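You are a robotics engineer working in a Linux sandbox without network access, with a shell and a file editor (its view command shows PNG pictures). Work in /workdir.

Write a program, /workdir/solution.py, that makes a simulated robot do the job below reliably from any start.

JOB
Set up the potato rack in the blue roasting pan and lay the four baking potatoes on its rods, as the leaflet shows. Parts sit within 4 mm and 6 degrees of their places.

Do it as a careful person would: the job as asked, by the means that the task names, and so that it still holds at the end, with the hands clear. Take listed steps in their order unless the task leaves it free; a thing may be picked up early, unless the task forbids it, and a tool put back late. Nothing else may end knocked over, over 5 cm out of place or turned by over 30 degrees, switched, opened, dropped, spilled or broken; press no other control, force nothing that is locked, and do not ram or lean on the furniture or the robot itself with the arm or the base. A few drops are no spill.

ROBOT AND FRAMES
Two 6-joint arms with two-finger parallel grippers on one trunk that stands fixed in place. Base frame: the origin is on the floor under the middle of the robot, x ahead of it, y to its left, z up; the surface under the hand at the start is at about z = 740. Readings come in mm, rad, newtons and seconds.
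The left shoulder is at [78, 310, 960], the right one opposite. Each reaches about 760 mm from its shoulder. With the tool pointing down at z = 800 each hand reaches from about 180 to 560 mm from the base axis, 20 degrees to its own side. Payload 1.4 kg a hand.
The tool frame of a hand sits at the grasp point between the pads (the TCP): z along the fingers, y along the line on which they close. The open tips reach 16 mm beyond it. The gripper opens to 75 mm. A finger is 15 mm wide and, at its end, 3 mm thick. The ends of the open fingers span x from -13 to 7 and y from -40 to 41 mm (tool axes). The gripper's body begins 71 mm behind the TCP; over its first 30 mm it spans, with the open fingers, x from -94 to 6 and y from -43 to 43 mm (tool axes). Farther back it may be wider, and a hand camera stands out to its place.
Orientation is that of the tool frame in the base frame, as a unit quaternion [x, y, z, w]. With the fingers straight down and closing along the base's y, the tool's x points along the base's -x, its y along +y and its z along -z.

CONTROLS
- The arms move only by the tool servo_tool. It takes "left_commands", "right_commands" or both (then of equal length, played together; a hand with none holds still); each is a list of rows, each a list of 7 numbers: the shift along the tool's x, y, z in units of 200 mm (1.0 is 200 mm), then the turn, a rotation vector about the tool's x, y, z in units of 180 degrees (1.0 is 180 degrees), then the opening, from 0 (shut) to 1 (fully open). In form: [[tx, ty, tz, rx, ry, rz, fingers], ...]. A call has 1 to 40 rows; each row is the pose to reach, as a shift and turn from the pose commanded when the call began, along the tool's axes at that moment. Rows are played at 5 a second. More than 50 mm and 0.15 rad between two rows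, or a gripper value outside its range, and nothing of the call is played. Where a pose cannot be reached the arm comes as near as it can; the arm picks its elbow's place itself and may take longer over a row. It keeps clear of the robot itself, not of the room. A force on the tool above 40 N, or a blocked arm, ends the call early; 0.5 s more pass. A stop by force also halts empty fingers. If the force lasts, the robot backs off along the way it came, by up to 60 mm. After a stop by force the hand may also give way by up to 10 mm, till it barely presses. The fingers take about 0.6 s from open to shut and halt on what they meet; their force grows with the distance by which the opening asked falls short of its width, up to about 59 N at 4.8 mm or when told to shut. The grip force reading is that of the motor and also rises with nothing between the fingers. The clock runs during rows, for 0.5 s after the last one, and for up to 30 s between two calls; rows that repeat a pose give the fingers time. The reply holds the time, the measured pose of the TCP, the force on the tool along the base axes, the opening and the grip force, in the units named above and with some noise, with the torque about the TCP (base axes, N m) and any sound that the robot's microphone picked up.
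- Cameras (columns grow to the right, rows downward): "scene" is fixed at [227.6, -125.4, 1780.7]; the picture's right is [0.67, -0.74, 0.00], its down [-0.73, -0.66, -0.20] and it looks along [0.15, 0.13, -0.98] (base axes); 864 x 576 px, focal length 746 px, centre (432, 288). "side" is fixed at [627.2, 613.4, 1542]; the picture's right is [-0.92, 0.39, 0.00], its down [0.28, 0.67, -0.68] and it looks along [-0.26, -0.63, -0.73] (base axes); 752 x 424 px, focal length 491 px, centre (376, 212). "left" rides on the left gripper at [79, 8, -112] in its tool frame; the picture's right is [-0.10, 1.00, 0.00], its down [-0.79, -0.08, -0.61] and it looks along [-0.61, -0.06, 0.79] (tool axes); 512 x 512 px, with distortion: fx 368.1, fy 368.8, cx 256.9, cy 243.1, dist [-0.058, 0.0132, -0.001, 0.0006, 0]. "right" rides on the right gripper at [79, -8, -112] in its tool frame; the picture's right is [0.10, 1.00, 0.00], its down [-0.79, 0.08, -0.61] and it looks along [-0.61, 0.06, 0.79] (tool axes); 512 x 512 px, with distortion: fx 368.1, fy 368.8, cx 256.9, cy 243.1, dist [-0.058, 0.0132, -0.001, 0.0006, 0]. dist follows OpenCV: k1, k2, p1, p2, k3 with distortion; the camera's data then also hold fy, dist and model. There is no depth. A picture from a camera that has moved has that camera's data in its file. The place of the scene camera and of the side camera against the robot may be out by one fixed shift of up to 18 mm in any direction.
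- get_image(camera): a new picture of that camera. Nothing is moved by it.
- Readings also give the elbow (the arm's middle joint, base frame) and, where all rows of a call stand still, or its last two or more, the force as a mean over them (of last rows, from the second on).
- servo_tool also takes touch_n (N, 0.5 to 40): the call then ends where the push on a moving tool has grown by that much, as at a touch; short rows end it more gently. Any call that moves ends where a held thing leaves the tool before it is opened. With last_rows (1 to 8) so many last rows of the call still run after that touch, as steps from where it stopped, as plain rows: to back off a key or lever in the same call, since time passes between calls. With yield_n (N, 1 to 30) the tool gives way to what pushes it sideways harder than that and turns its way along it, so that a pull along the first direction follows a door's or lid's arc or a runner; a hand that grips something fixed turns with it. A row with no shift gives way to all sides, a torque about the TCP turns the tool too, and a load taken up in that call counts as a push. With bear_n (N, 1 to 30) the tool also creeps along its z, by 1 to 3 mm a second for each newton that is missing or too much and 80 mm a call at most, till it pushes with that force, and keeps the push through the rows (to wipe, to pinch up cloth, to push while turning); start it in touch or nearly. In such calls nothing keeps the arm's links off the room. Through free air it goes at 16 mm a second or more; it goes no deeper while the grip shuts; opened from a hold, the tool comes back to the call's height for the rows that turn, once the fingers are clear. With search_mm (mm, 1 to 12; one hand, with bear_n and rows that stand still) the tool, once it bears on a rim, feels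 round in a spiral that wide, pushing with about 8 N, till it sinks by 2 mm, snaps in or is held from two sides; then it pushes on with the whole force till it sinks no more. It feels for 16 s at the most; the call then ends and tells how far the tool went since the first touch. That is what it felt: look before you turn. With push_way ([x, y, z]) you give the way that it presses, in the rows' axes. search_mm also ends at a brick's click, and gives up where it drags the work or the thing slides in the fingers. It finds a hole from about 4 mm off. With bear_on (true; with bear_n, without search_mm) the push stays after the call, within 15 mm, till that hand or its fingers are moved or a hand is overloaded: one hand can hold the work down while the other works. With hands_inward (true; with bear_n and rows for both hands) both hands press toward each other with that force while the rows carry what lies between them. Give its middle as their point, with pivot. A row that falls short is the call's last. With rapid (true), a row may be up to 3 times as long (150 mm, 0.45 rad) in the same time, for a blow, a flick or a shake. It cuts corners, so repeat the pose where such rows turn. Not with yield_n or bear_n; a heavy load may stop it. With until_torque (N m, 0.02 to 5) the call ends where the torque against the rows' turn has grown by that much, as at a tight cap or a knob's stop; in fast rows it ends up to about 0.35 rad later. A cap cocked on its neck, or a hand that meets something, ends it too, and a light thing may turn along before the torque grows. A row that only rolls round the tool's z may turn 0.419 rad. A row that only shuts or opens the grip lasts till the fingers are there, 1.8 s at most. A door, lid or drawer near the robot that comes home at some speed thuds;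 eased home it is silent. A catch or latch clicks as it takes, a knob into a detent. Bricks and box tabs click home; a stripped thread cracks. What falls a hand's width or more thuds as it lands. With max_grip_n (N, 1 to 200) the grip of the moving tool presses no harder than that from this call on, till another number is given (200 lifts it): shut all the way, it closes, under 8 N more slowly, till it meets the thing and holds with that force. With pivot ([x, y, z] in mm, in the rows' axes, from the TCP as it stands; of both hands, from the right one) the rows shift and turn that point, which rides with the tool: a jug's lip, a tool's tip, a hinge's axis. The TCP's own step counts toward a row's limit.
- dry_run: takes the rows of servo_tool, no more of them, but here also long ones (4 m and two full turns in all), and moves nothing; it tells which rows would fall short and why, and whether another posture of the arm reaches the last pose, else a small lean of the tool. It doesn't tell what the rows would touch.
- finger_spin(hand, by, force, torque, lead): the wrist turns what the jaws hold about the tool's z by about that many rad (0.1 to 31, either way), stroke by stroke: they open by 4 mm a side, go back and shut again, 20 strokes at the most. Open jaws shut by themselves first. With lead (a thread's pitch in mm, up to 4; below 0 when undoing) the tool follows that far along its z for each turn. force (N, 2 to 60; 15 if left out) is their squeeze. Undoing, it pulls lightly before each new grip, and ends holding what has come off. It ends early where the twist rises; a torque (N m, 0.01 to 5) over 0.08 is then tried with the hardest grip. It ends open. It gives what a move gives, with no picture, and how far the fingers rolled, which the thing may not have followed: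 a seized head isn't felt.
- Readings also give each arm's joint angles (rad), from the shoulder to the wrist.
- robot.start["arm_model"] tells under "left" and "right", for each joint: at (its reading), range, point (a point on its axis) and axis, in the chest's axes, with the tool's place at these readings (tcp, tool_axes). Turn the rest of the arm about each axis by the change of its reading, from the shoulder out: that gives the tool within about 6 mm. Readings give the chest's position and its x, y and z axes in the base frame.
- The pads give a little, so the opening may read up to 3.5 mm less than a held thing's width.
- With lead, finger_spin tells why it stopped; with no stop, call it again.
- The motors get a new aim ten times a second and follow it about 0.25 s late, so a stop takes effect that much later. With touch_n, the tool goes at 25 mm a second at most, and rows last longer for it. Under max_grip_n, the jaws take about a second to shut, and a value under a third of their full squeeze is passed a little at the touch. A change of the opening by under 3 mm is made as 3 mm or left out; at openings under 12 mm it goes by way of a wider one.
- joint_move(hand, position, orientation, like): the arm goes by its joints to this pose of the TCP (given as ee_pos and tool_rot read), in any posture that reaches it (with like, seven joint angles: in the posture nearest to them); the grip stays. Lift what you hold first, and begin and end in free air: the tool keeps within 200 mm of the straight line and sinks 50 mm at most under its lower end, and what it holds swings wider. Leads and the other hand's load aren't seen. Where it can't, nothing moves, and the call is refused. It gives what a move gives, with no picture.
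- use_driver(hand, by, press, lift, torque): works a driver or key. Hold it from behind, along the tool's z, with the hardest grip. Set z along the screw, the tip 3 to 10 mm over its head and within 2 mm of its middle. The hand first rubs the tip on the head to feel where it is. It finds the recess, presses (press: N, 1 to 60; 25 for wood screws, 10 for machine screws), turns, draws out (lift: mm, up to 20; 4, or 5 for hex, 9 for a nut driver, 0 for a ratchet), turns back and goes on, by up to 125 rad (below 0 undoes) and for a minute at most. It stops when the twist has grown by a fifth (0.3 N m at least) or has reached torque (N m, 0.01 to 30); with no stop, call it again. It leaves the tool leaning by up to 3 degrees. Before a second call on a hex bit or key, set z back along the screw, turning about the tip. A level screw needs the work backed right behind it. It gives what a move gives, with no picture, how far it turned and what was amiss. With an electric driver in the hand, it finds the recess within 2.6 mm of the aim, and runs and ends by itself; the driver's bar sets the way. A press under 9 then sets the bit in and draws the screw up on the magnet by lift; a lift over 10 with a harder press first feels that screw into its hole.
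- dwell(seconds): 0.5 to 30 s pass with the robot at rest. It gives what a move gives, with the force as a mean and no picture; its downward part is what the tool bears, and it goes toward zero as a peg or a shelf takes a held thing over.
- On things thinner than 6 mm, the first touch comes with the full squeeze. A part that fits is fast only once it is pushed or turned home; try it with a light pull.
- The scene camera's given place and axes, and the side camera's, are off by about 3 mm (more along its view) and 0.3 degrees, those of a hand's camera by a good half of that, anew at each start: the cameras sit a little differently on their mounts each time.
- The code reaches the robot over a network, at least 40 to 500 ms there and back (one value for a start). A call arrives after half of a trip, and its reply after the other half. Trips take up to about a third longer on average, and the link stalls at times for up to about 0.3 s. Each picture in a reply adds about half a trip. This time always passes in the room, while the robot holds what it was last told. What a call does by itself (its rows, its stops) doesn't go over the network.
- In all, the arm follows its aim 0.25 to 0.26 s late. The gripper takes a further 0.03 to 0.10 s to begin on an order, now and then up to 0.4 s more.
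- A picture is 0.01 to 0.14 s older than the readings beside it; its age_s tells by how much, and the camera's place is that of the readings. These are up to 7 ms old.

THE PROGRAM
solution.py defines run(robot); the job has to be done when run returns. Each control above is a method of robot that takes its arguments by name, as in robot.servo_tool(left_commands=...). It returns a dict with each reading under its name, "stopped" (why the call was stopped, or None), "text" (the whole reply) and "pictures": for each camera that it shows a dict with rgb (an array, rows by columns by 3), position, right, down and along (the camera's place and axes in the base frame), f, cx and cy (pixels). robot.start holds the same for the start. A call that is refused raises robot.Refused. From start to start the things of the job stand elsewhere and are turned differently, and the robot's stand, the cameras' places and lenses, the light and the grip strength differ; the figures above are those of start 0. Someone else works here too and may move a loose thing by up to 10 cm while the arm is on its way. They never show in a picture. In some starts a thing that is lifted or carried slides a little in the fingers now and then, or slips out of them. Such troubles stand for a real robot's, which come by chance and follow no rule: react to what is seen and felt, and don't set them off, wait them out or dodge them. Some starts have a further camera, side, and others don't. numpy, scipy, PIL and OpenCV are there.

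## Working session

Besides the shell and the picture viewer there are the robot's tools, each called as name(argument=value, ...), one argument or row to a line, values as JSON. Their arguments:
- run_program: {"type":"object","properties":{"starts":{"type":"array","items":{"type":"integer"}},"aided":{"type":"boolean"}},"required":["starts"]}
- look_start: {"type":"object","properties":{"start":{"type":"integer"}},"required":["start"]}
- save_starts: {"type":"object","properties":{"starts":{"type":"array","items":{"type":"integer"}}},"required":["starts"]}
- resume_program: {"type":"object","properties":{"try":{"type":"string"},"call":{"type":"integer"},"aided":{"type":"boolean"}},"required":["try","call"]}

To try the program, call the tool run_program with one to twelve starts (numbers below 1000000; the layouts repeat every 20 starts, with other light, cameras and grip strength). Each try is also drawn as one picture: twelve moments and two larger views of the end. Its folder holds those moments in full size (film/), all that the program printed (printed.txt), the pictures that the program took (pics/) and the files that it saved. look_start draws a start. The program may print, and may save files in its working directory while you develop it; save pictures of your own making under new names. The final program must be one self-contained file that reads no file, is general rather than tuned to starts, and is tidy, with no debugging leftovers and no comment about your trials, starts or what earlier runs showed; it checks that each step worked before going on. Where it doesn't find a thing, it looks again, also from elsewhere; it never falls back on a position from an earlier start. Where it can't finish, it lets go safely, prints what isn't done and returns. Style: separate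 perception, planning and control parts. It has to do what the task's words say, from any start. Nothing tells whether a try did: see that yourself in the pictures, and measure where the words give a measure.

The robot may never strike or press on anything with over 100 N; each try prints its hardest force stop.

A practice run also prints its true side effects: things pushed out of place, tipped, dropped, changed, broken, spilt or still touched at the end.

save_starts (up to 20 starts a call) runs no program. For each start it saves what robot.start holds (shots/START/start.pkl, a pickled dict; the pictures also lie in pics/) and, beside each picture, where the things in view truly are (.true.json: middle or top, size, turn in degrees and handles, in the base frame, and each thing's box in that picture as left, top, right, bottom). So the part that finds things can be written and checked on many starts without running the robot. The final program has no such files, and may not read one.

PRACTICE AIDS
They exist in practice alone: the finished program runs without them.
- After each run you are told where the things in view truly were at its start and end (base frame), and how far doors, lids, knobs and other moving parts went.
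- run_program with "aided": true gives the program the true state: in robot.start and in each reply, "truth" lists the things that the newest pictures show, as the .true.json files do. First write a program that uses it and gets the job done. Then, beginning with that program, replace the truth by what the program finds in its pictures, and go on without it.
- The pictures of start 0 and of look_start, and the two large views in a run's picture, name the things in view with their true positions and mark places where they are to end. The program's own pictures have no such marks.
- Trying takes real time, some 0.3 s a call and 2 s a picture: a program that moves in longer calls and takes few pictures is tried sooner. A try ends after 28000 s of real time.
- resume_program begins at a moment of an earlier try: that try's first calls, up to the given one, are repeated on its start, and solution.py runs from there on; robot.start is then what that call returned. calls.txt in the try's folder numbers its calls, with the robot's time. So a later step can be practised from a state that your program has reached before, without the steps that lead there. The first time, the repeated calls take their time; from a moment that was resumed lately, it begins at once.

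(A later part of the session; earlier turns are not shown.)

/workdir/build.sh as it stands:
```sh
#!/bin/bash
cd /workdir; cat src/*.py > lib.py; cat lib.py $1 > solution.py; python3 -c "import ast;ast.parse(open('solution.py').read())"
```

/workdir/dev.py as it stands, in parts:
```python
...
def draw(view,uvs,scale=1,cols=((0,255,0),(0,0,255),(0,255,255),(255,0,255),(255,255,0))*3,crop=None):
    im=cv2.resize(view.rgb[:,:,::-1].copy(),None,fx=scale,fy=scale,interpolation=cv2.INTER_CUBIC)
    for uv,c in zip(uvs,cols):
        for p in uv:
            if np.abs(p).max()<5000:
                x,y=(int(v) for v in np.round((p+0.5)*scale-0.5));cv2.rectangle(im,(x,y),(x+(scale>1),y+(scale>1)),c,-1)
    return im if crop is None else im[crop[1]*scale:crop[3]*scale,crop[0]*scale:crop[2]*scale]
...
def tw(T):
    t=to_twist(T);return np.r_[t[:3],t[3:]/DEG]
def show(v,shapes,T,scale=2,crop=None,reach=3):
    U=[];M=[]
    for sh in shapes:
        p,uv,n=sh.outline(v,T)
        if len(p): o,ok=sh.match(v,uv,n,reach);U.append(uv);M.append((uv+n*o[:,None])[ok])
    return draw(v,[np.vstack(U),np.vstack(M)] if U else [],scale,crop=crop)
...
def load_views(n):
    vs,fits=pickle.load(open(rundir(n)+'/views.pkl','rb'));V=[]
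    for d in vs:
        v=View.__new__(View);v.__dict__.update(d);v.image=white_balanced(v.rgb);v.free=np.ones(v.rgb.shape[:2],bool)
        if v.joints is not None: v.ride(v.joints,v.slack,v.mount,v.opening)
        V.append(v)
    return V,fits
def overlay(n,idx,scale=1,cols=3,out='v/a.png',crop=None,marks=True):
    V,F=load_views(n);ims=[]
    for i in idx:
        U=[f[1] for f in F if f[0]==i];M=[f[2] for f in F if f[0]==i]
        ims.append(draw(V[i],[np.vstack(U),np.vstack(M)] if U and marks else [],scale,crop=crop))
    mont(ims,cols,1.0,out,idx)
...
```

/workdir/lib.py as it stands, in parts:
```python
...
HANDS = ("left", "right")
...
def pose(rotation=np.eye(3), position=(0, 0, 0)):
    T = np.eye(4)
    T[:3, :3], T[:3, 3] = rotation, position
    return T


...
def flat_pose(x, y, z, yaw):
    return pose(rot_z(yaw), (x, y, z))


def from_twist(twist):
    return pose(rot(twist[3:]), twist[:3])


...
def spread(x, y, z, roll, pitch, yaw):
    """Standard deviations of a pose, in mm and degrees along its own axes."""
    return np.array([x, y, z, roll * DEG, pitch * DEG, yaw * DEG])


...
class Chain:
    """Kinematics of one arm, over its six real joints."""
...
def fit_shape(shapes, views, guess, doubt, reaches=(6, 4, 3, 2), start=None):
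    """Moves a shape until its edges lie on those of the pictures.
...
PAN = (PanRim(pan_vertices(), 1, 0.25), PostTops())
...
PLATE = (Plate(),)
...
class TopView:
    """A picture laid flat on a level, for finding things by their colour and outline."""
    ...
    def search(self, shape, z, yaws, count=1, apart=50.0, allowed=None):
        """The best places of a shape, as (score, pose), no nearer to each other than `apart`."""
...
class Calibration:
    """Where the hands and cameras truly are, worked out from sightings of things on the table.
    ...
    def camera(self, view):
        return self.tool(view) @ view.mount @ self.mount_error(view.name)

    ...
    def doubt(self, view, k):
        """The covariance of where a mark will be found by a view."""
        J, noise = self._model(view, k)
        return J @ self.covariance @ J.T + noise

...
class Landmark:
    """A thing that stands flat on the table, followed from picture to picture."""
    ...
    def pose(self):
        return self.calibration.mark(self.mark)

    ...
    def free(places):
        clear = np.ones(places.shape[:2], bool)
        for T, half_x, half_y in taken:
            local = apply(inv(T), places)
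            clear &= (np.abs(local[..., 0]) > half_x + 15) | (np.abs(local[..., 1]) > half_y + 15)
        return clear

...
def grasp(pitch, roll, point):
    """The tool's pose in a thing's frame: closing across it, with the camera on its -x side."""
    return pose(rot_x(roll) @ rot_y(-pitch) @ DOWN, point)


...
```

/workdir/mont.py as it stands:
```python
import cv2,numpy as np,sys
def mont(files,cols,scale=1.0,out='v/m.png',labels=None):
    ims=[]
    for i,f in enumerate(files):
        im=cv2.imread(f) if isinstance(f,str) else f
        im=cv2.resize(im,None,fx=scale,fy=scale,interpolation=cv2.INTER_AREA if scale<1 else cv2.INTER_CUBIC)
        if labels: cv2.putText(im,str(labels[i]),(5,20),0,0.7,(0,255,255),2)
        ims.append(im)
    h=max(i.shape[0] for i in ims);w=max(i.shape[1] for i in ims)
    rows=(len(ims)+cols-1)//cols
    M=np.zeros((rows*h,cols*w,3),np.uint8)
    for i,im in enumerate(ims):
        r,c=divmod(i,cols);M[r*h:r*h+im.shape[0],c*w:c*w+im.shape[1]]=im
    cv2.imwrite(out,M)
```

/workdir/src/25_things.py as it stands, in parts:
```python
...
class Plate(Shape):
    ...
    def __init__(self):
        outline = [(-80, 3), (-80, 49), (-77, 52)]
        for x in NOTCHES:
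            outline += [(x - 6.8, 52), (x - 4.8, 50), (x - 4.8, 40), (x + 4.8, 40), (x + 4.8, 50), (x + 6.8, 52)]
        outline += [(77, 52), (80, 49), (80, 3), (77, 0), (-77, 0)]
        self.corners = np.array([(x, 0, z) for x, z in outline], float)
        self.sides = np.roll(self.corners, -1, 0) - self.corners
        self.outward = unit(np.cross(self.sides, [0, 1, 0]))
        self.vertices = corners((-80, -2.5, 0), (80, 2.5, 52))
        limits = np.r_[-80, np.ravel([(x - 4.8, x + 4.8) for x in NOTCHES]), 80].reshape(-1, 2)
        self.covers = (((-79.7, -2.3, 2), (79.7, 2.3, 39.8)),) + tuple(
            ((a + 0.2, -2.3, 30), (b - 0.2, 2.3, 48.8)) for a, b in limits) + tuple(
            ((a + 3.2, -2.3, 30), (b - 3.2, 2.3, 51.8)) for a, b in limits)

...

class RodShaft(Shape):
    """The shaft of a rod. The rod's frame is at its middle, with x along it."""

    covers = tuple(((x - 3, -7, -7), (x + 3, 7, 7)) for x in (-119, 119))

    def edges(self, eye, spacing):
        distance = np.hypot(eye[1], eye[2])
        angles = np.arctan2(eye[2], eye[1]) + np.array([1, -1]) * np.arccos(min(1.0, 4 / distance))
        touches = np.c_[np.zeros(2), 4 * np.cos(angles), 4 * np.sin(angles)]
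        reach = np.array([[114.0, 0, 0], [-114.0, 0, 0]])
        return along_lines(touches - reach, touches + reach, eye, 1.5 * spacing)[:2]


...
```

run_program(
  starts=[1],
  aided=true,
)

```text
start 1: the program crashed; ended at 71 s after 55 calls; force stops 0; side effects: roast plate0 is still touched; picture: runs/010_start1/film.png
truly, at the start (base frame, mm): roasting pan middle [585.0, 0.0, 754.0], turned -90.0 degrees; notched plate middle [394.0, 27.0, 772.0], turned -80.0 degrees; notched plate middle [441.0, 35.0, 772.0], turned -80.0 degrees; rack rod middle [490.0, -190.0, 762.0], turned 11.0 degrees; rack rod middle [496.0, -223.0, 762.0], turned 11.0 degrees; rack rod middle [502.0, -255.0, 762.0], turned 11.0 degrees; rack rod middle [508.0, -287.0, 762.0], turned 11.0 degrees; baking potato middle [484.0, 190.0, 760.0], turned -6.0 degrees; baking potato middle [486.0, 288.0, 760.0], turned 175.0 degrees; baking potato middle [611.0, 200.0, 760.0], turned -178.0 degrees; baking potato middle [610.0, 278.0, 760.0], turned 7.0 degrees; spacer sleeve middle [430.0, -480.0, 761.0], turned -90.0 degrees; spacer sleeve middle [430.0, -550.0, 761.0], turned -90.0 degrees; ricing disc middle [530.0, -450.0, 761.0], turned -90.0 degrees; disc rest middle [530.0, -450.0, 750.0], turned -90.0 degrees; press plunger middle [530.0, -550.0, 797.0], turned -90.0 degrees
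truly, at the end (base frame, mm): roasting pan middle [585.0, 0.0, 754.0], turned -90.0 degrees; notched plate middle [383.0, 25.0, 774.0], turned -80.0 degrees; notched plate middle [584.0, -111.0, 770.0], turned 180.0 degrees; rack rod middle [490.0, -190.0, 762.0], turned 11.0 degrees; rack rod middle [496.0, -223.0, 762.0], turned 11.0 degrees; rack rod middle [502.0, -255.0, 762.0], turned 11.0 degrees; rack rod middle [508.0, -287.0, 762.0], turned 11.0 degrees; baking potato middle [484.0, 190.0, 760.0], turned -6.0 degrees; baking potato middle [486.0, 288.0, 760.0], turned 175.0 degrees; baking potato middle [611.0, 200.0, 760.0], turned -178.0 degrees; baking potato middle [610.0, 278.0, 760.0], turned 7.0 degrees; plate holder middle [413.0, 30.0, 757.0], turned -80.0 degrees; spacer sleeve middle [430.0, -480.0, 761.0], turned -90.0 degrees; spacer sleeve middle [430.0, -550.0, 761.0], turned -90.0 degrees; rod rest middle [499.0, -239.0, 751.0], turned -79.0 degrees; ricing disc middle [530.0, -450.0, 761.0], turned -90.0 degrees
    0.19  0.29 -0.05]
[([393.0, 27.0, 772.0], -80.0, 0), ([582.0, -111.0, 797.0], -180.0, 3)] [([585.0, 0.0, 754.0], -90.0, 0)]
sunk 6.517434962623156 [  -0.72 -110.06   45.31   -0.2    -3.33   -0.04] [-1.0, -0.3, 1.3] [-0.01, 0.08, 0.01]
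   fit [12] Plate 73 0.73 [ 1.65  0.   -0.27  0.25  1.74 -0.06]
[([393.0, 27.0, 772.0], -80.0, 0), ([583.0, -111.0, 790.0], -180.0, 3)] [([585.0, 0.0, 754.0], -90.0, 0)]
sunk 6.125263208397428 [  -0.08 -109.8    40.5    -0.19   -1.78   -0.05] [-0.3, -0.1, 0.9] [0.0, 0.06, -0.02]
   fit [13] Plate 56 0.64 [1.69 0.17 3.59 0.13 3.79 0.07]
[([393.0, 27.0, 772.0], -80.0, 0), ([583.0, -111.0, 783.0], 180.0, 3)] [([585.0, 0.0, 754.0], -90.0, 0)]
down [ 1.29  0.57  6.09 -0.05  0.03  0.06] [0.2, 0.3, 5.8]
[([393.0, 27.0, 772.0], -80.0, 0), ([584.0, -111.0, 774.0], 180.0, 3)] [([585.0, 0.0, 754.0], -90.0, 0)]
[([393.0, 27.0, 772.0], -80.0, 0), ([584.0, -111.0, 770.0], 180.0, 0)] [([585.0, 0.0, 754.0], -90.0, 0)]
   fit [16] PanRim 55 0.5 [-5.97 -0.42 -0.02  0.29  1.11 -0.47]
   fit [16] Coloured 60 0.85 [  3.37 -33.69 -44.43  -1.38   0.72  -2.41]
   fit [17] PanRim 0 0.0 [ 0.  0.  0.  0.  0. -0.]
   fit [17] Coloured 59 1.0 [ 5.31 -6.13  6.81 -0.65 -0.74 -0.06]
   fit [18] PanRim 54 0.38 [-0.19  3.81  2.08 -0.54 -0.17  0.59]
   fit [18] Coloured 0 0.0 [0. 0. 0. 0. 0. 0.]
   fit [19] PanRim 0 0.0 [ 0.  0.  0.  0.  0. -0.]
   fit [19] Coloured 0 0.0 [0. 0. 0. 0. 0. 0.]
[1.43 1.83 0.65 1.53 2.24 2.49 1.58 1.17 1.02 1.98 0.92 0.73 3.57 4.26] [-2.37 -5.99  0.71  5.76  1.03 -0.03] [581.3   -2.61 738.41   0.     0.    -0.16] [414.07  26.66 738.41   0.     0.    10.47] [([585.0, 0.0, 754.0], -90.0, 0)]
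pitch 20 [np.float64(64.57175292982625), np.float64(59.74483073354439), np.float64(105.63907885013948), np.float64(101.83169965964187)]
   fit [20] Coloured 11 0.23 [-2.21  1.22  0.19 -0.06 -0.23 -0.06]
Traceback (most recent call last):
  File "solution.py", line 1299, in run
    plate(job,arm,slot);arm.fingers(0);job.park(arm)
    ~~~~~^^^^^^^^^^^^^^
  File "solution.py", line 1248, in plate
    v=arm.look();f=job.holder.sight(v);S=src(job.calibration.camera(v)@inv(v.pose)@f.pose)
                                                                                   ^^^^^^
AttributeError: 'NoneType' object has no attribute 'pose'
```

```bash
cd /workdir && cut -c1-220 runs/010_start1/printed.txt | head -52; python3 -c "
from dev import *
overlay(10,[5,7,8,10,11,13,14,15,16,17,18,19],1,4)
"
```

```text
[585.  -5. 740.   0.   0.   0.] [412.5  25.  740.    0.    0.   12. ] [ 495.  -242.5  740.     0.     0.    12. ] 4
   fit [0] PanRim 111 0.98 [ 7.54 -1.05  3.42 -1.15 -1.26 -3.62]
   fit [0] Coloured 68 0.99 [10.46 13.56 -0.7   0.27 -0.17 -4.73]
   fit [1] PanRim 90 0.98 [-0.81 -0.42  0.24  0.   -0.16 -0.01]
   fit [1] Coloured 80 0.96 [-0.45  0.61 -0.49  0.1   0.02  0.04]
   fit [2] PanRim 90 0.81 [-1.74 -2.58  1.06 -0.38 -0.04  0.07]
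   fit [2] Coloured 72 0.97 [-1.46  1.95 -0.62  0.3   0.05  0.17]
   fit [3] PanRim 140 0.88 [-0.35  1.57  2.32  0.39 -0.03  0.  ]
   fit [3] Coloured 0 0.0 [0. 0. 0. 0. 0. 0.]
[1.4  1.49 0.46 1.17 1.85 2.27 1.52] [-0.99 -0.02  0.32  1.04 -2.54 -4.09] [580.53  -3.35 740.22   0.     0.    -0.03] [413.08  28.38 740.22   0.     0.    10.4 ] [([585.0, 0.0, 754.0], -90.0, 0)]
pitch 20 [np.float64(66.20906732623433), np.float64(61.40088073284428), np.float64(72.21346531763015), np.float64(67.46050399926222)]
   fit [4] Coloured 69 1.0 [ 0.4   1.46  0.64  0.18 -0.12 -0.01]
settle True [ 0.32 -0.59  0.3  -0.1  -0.14 -0.12]
   fit [5] Coloured 108 0.98 [ 0.76  0.89  1.51  0.04 -0.04 -0.02]
   fit [5] Plate 214 0.55 [ 1.05  1.57 -0.2   1.6  -0.3   0.49]
width 4.6 54.1
held [-0.18  0.48 -1.15 -0.06  0.17 -0.11]
droop [-0.05 -0.21 -0.1  -0.09  0.02 -0.1 ] [-1.26  2.14 44.19  0.56  0.2  -0.14]
   fit [7] Plate 94 0.85 [ 2.77 -0.03 -2.8   0.07 -0.8  -0.01]
inhand [ 2.77 -0.03 -2.8   0.07 -0.8  -0.01]
   fit [8] Plate 96 0.88 [ 0.98 -0.05 -2.2   0.18  0.7  -0.03]
   fit [8] PanRim 103 0.93 [-1.02  0.98  0.48 -0.19  0.16 -0.08]
0 rel [  -4.17 -112.36   85.15   -0.17    2.27   -0.01] err [17.25 20.83 -7.23  1.31 -9.72  0.29] [([393.0, 27.0, 772.0], -80.0, 0), ([579.0, -113.0, 830.0], 180.0, 2)] [([585.0, 0.0, 754.0], -90.0, 0)]
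   fit [9] Plate 82 0.76 [ 1.98 -0.   -2.61  0.23  0.42 -0.04]
   fit [9] PanRim 82 0.86 [-0.09  0.65  0.81 -0.01 -0.11  0.01]
1 rel [  -0.53 -109.17   63.78    0.27   -3.84    0.06] err [ 1.88  1.37  0.09  0.1  -0.16 -0.4 ] [([393.0, 27.0, 772.0], -80.0, 0), ([582.0, -110.0, 809.0], -180.0, 4)] [([585.0, 0.0, 754.0], -90.0, 0)]
  settle True [-0.47  0.54  0.26  0.07  0.42 -0.04] 30
   fit [10] Plate 85 0.78 [ 1.87 -0.02 -2.38  0.23  0.48 -0.04]
   fit [10] PanRim 82 0.82 [ 0.31  0.57  0.9   0.02 -0.11  0.03]
2 rel [   0.92 -109.24   63.93    0.29   -4.23   -0.03] err [0.05 0.99 0.19 0.07 0.28 0.08] [([393.0, 27.0, 772.0], -80.0, 0), ([583.0, -110.0, 809.0], -180.0, 4)] [([585.0, 0.0, 754.0], -90.0, 0)]
sunk 11.173416417139833 [  -1.66 -110.32   51.49   -0.15   -3.19   -0.02] [-3.9, -1.8, 1.8] [0.01, 0.09, 0.0]
   fit [11] Plate 82 0.76 [ 2.07 -0.05 -2.    0.19  0.29 -0.05]
[([393.0, 27.0, 772.0], -80.0, 0), ([582.0, -111.0, 797.0], -180.0, 3)] [([585.0, 0.0, 754.0], -90.0, 0)]
sunk 6.517434962623156 [  -0.72 -110.06   45.31   -0.2    -3.33   -0.04] [-1.0, -0.3, 1.3] [-0.01, 0.08, 0.01]
   fit [12] Plate 73 0.73 [ 1.65  0.   -0.27  0.25  1.74 -0.06]
[([393.0, 27.0, 772.0], -80.0, 0), ([583.0, -111.0, 790.0], -180.0, 3)] [([585.0, 0.0, 754.0], -90.0, 0)]
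sunk 6.125263208397428 [  -0.08 -109.8    40.5    -0.19   -1.78   -0.05] [-0.3, -0.1, 0.9] [0.0, 0.06, -0.02]
   fit [13] Plate 56 0.64 [1.69 0.17 3.59 0.13 3.79 0.07]
[([393.0, 27.0, 772.0], -80.0, 0), ([583.0, -111.0, 783.0], 180.0, 3)] [([585.0, 0.0, 754.0], -90.0, 0)]
down [ 1.29  0.57  6.09 -0.05  0.03  0.06] [0.2, 0.3, 5.8]
[([393.0, 27.0, 772.0], -80.0, 0), ([584.0, -111.0, 774.0], 180.0, 3)] [([585.0, 0.0, 754.0], -90.0, 0)]
[([393.0, 27.0, 772.0], -80.0, 0), ([584.0, -111.0, 770.0], 180.0, 0)] [([585.0, 0.0, 754.0], -90.0, 0)]
   fit [16] PanRim 55 0.5 [-5.97 -0.42 -0.02  0.29  1.11 -0.47]
   fit [16] Coloured 60 0.85 [  3.37 -33.69 -44.43  -1.38   0.72  -2.41]
   fit [17] PanRim 0 0.0 [ 0.  0.  0.  0.  0. -0.]
   fit [17] Coloured 59 1.0 [ 5.31 -6.13  6.81 -0.65 -0.74 -0.06]
   fit [18] PanRim 54 0.38 [-0.19  3.81  2.08 -0.54 -0.17  0.59]
   fit [18] Coloured 0 0.0 [0. 0. 0. 0. 0. 0.]
   fit [19] PanRim 0 0.0 [ 0.  0.  0.  0.  0. -0.]
   fit [19] Coloured 0 0.0 [0. 0. 0. 0. 0. 0.]
[1.43 1.83 0.65 1.53 2.24 2.49 1.58 1.17 1.02 1.98 0.92 0.73 3.57 4.26] [-2.37 -5.99  0.71  5.76  1.03 -0.03] [581.3   -2.61 738.41   0.     0.    -0.16] [414.07  26.66 738.41   0.     0.    10.47] [([585.0, 0.0, 754.0],
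pitch 20 [np.float64(64.57175292982625), np.float64(59.74483073354439), np.float64(105.63907885013948), np.float64(101.83169965964187)]
```

View /workdir/v/a.png

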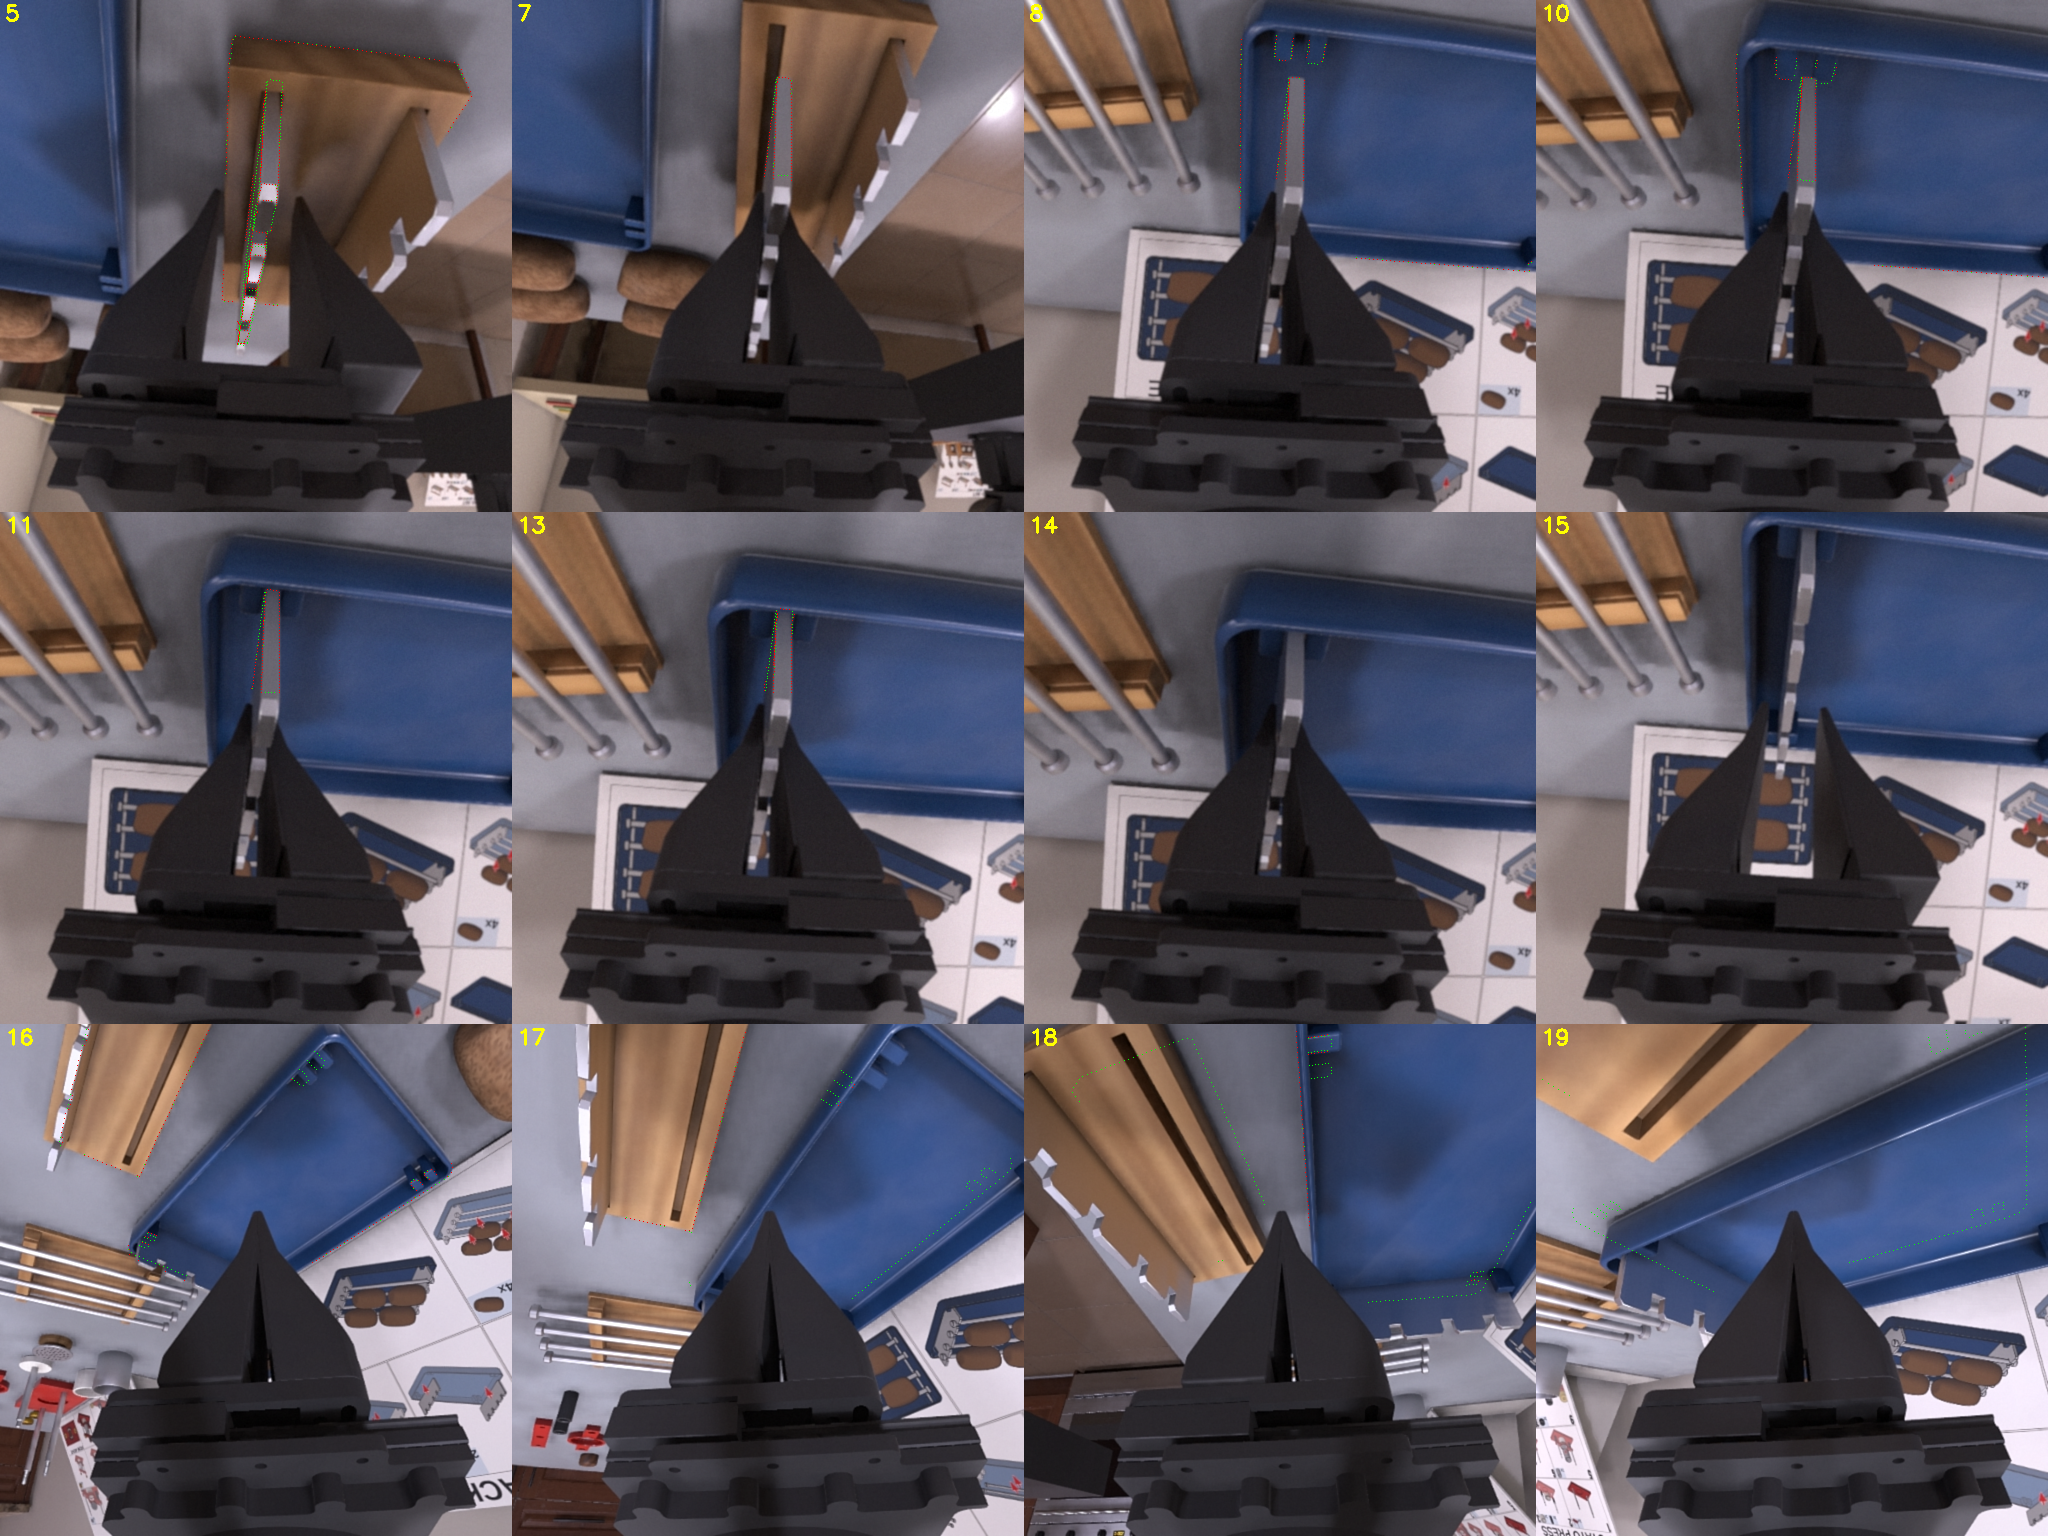

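```bash
cd /workdir && cat > t1.py <<'E'
from dev import *
import time
V,F=load_views(10)
st=pickle.load(open('shots/1/start.pkl','rb'));C=Calibration({h:Chain(st,h) for h in HANDS})
pan=Landmark(PAN,C,flat_pose(582,-3,740,0))
ims=[]
for i in (16,17,0):
    v=V[i];v.pose=C.camera(v);D=C.doubt(v,pan.mark);print(np.sqrt(np.diag(D))*[1,1,1,57,57,57])
    T=pan.pose;rng=np.random.default_rng(0);best=None
    top = TopView(v, T[:2, 3] - 230, T[:2, 3] + 230, T[2, 3] + 16)
    sc,S=top.search(PAN[0],740,np.arange(-9,10,3),allowed=lambda places: norm(places[..., :2] - T[:2, 3], axis=-1) < 70)[0];print(sc,tw(inv(T)@S))
    for k in range(12):
        t=time.time()
        s=S if k==0 else T@from_twist(rng.multivariate_normal(np.zeros(6),D*0.5))
        f=fit_shape(PAN[:1],[v],T,D,(30,24,16,16,10,10),s);f=fit_shape(PAN,[v],T,D,(10,6,4,3,2),f.pose);print(f.count,round(f.share,2),tw(inv(T)@f.pose),round(time.time()-t,2))
        if best is None or f.count>best.count: best=f
    ims.append(show(v,PAN,best.pose,2,(0,0,512,350)))
mont(ims,2,1,'v/a.png')
E
python3 t1.py
```

```text
[26.27 26.83 25.75  2.37  3.22  4.43]
0.49351614713668823 [-5.  -2.5  0.   0.   0.   0. ]
83 0.76 [-4.81  0.45 -1.2  -1.11  1.7  -2.24] 0.03
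79 0.72 [-4.69  0.41 -1.36 -1.11  1.67 -2.23] 0.03
82 0.75 [-4.82  0.46 -1.18 -1.11  1.7  -2.24] 0.03
0 0.0 [35.69 -7.4  37.56 -1.8  -4.9  -0.52] 0.01
81 0.74 [-4.75  0.43 -1.28 -1.11  1.68 -2.24] 0.03
83 0.76 [-4.81  0.45 -1.2  -1.11  1.7  -2.24] 0.03
80 0.73 [-4.81  0.44 -1.19 -1.12  1.7  -2.24] 0.03
81 0.74 [-4.77  0.44 -1.25 -1.12  1.69 -2.24] 0.03
80 0.73 [-4.75  0.43 -1.27 -1.12  1.68 -2.24] 0.03
0 0.0 [-36.86 -11.34 -31.38   1.79   4.2   -5.3 ] 0.0
82 0.75 [-4.81  0.44 -1.19 -1.12  1.7  -2.24] 0.03
82 0.75 [-4.81  0.45 -1.19 -1.11  1.7  -2.24] 0.03
[24.41 26.04 25.06  2.44  3.17  4.43]
0.28543558716773987 [-2.5  0.   0.   0.   0.  -3. ]
43 0.61 [-9.38  3.    1.47  0.5   0.56  2.05] 0.04
42 0.6 [-9.39  2.93  1.44  0.5   0.56  2.05] 0.04
0 0.0 [-30.32  -2.69 -17.05   0.7    3.03  -4.84] 0.01
0 0.0 [25.08 -8.72 30.93  0.08 -4.68 -6.46] 0.02
39 0.54 [-13.93 -12.6    5.04  -1.09   0.24  -0.12] 0.03
42 0.6 [-9.47  2.94  1.54  0.51  0.55  2.03] 0.03
0 0.0 [ 25.56 -10.31  32.52   0.9   -5.28  -9.51] 0.02
43 0.61 [-9.39  2.93  1.43  0.51  0.55  2.05] 0.03
0 0.0 [-23.28  -3.12 -24.05   3.73   3.3   -1.68] 0.01
0 0.0 [-33.73  -8.57 -32.27   2.09   4.25  -5.11] 0.0
0 0.0 [27.49  2.2  29.47 -0.04 -4.29 -3.97] 0.02
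39 0.54 [-13.8  -12.57   4.94  -1.11   0.25  -0.07] 0.03
[26.06 26.86 25.46  2.38  3.21  4.43]
0.6450743675231934 [15.  -2.5  0.   0.   0.  -3. ]
111 0.98 [10.56 -3.04  3.41 -1.14 -1.26 -3.62] 0.04
111 0.98 [10.57 -3.03  3.39 -1.13 -1.27 -3.61] 0.04
111 0.98 [10.58 -3.03  3.39 -1.13 -1.27 -3.61] 0.04
7 0.09 [41.13 25.72 50.49  5.05 -5.42 -6.17] 0.03
111 0.98 [10.55 -3.05  3.41 -1.14 -1.26 -3.62] 0.04
111 0.98 [10.56 -3.05  3.41 -1.14 -1.26 -3.62] 0.04
111 0.98 [10.58 -3.03  3.39 -1.13 -1.27 -3.61] 0.03
111 0.98 [10.55 -3.05  3.42 -1.14 -1.26 -3.62] 0.04
111 0.98 [10.55 -3.04  3.41 -1.14 -1.26 -3.61] 0.03
0 0.0 [-12.05 -34.46 -33.2   -2.17   3.31  -5.15] 0.01
111 0.98 [10.58 -3.03  3.39 -1.13 -1.27 -3.61] 0.04
111 0.98 [10.56 -3.04  3.41 -1.14 -1.26 -3.61] 0.03
```

View /workdir/v/a.png

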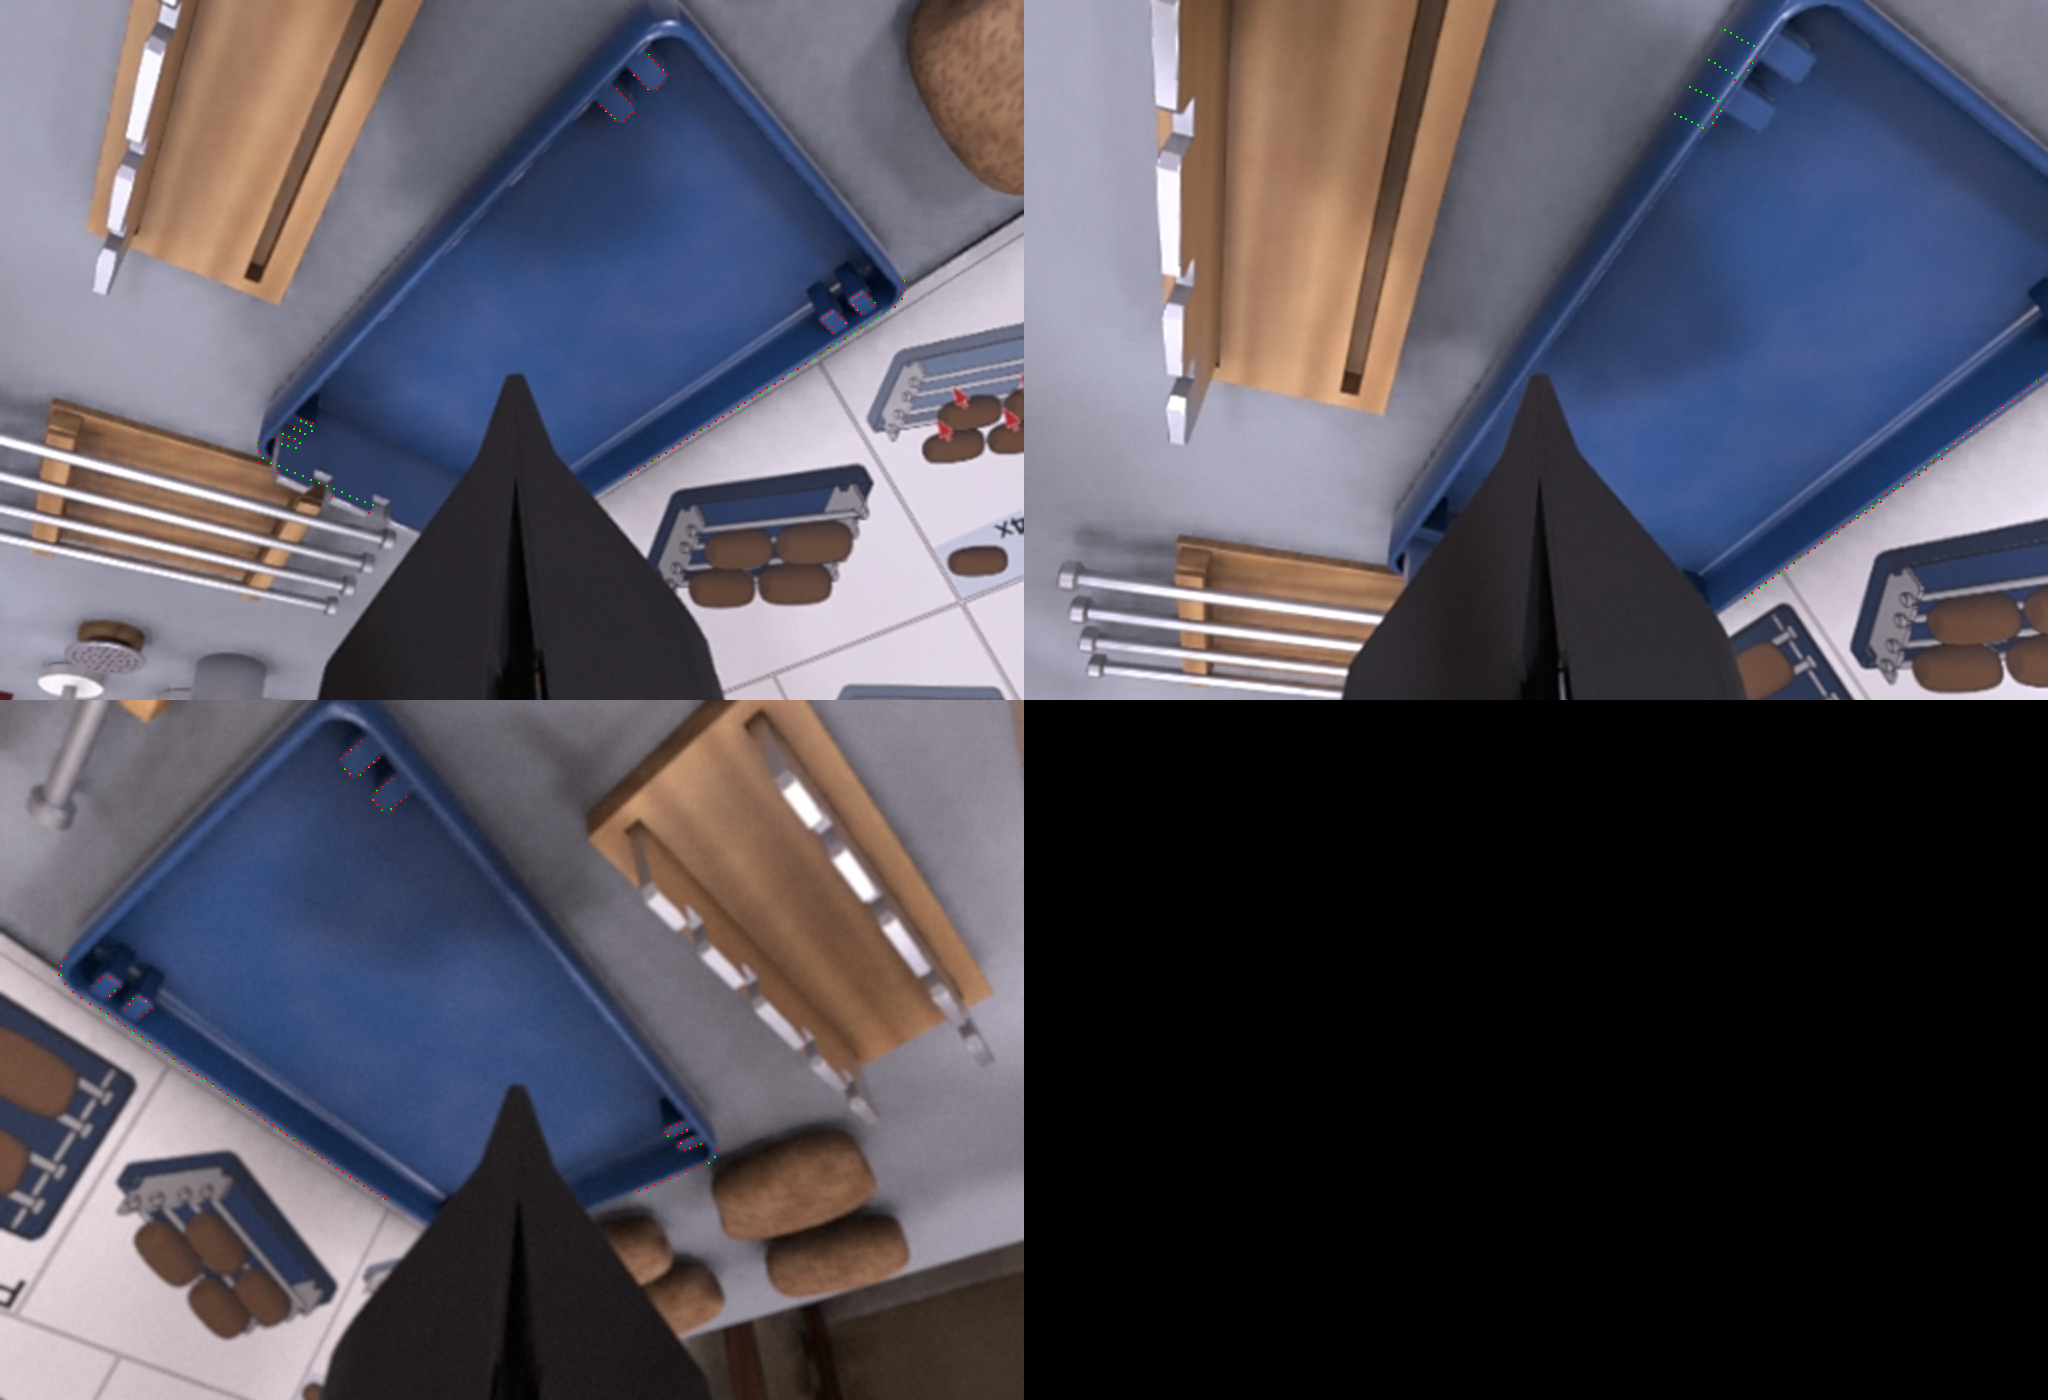

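```bash
cd /workdir && cat > t2.py <<'E'
from dev import *
V,F=load_views(10)
G=grasp(20,0,(-38,0,36));ims=[]
for i in (7,8,9,10,11,12,13):
    v=V[i];v.free[:355]=True
    tool=v.pose@inv(v.mount)
    f=fit_shape(PLATE,[v],tool@inv(G),spread(3,1,3,.4,3,.4),(8,5,3,2,2));print(i,f.count,round(f.share,2),tw(G@inv(tool)@f.pose),np.sqrt(np.diag(inv(f.information)))*[1,1,1,57,57,57])
    if i in (7,10): ims+=[show(v,PLATE,f.pose,5,(210,60,310,360)),draw(v,[],5,crop=(210,60,310,360))]
mont(ims,4,1,'v/a.png')
E
python3 t2.py
```

```text
7 267 0.67 [ 3.95  0.76  0.92  0.12 -0.22  0.23] [0.87 0.1  0.35 0.11 0.21 0.06]
8 235 0.59 [ 4.84  1.08 -1.04  0.31 -2.3   0.3 ] [0.36 0.1  0.3  0.11 0.16 0.05]
9 242 0.6 [2.3  1.29 1.43 0.79 0.07 0.38] [0.91 0.11 0.37 0.13 0.23 0.05]
10 222 0.56 [ 5.09  1.55 -1.36  0.79 -2.29  0.41] [0.37 0.11 0.31 0.13 0.16 0.05]
11 221 0.56 [ 5.28  1.3  -1.33  0.54 -2.28  0.34] [0.37 0.12 0.28 0.13 0.16 0.05]
12 217 0.55 [ 8.72  1.84 -2.58  1.04 -2.68  0.2 ] [0.4  0.11 0.32 0.13 0.22 0.05]
13 202 0.51 [ 5.86  2.02 -1.36  1.46 -2.37  0.24] [1.42 0.12 0.66 0.15 0.33 0.06]
```

View /workdir/v/a.png

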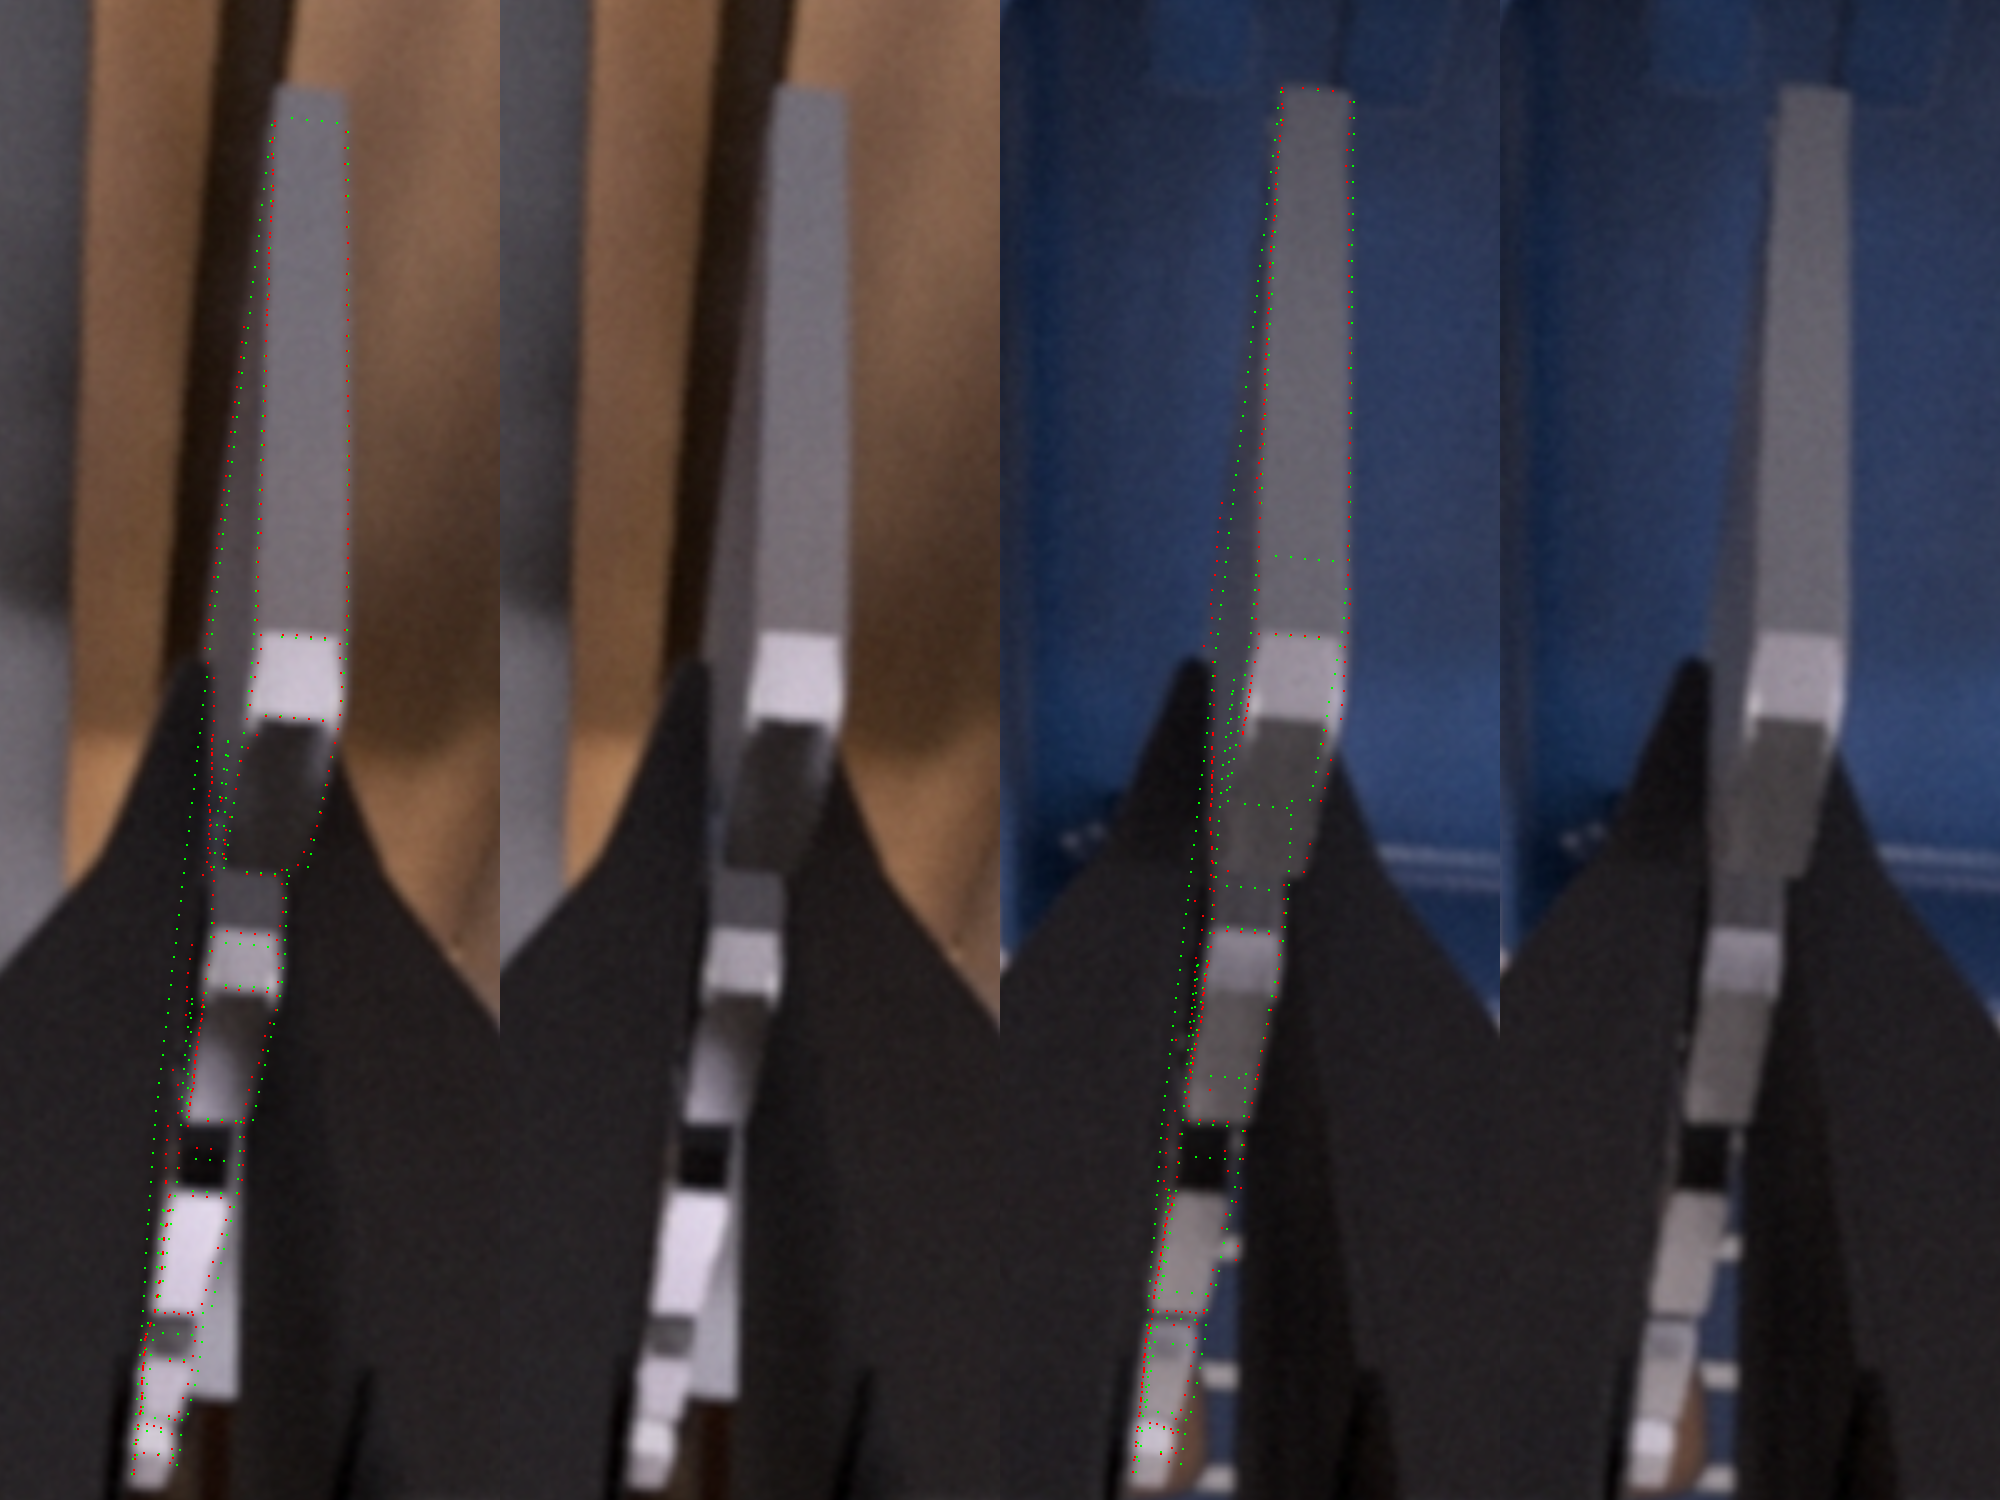

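```bash
cd /workdir && python3 - <<'E'
s=open('src/25_things.py').read()
s=s.replace("outline = [(-80, 3), (-80, 49), (-77, 52)]","outline = [(-80, 0), (-80, 49), (-77, 52)]").replace("outline += [(77, 52), (80, 49), (80, 3), (77, 0), (-77, 0)]","outline += [(77, 52), (80, 49), (80, 0)]")
s=s.replace('''class RodShaft(''','''class HeldPlate(Plate):
    """A plate seen edge-on from the hand that holds it: its near end and its top."""

    def edges(self, eye, spacing):
        points, tangents = super().edges(eye, spacing)
        keep = (points[:, 0] < -79.9) | (points[:, 2] > 48.9)
        return points[keep], tangents[keep]


class RodShaft(''')
open('src/25_things.py','w').write(s)
E
./build.sh; sed -i 's/PLATE/(HeldPlate(),)/g' t2.py; python3 t2.py
```

```text
7 178 0.78 [ 7.8   0.6  -2.31 -0.07 -2.83 -0.07] [0.47 0.16 0.31 0.15 0.21 0.07]
8 171 0.75 [ 3.28  0.41 -0.37  0.02 -1.99  0.02] [1.1  0.18 0.49 0.15 0.28 0.07]
9 183 0.81 [ 7.49  0.75 -2.49  0.15 -2.3  -0.1 ] [0.42 0.15 0.29 0.14 0.2  0.07]
10 176 0.78 [ 7.33  0.64 -2.27  0.09 -2.42 -0.11] [0.57 0.17 0.35 0.16 0.22 0.07]
11 177 0.78 [ 4.39  0.36 -0.53 -0.03 -2.31 -0.02] [0.37 0.16 0.32 0.15 0.18 0.07]
12 168 0.73 [ 4.09  0.24 -1.39 -0.21 -1.71 -0.01] [1.22 0.23 0.54 0.21 0.31 0.07]
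13 159 0.69 [ 4.23  0.06 -0.69 -0.27 -2.1  -0.08] [1.24 0.26 0.56 0.24 0.31 0.08]
```

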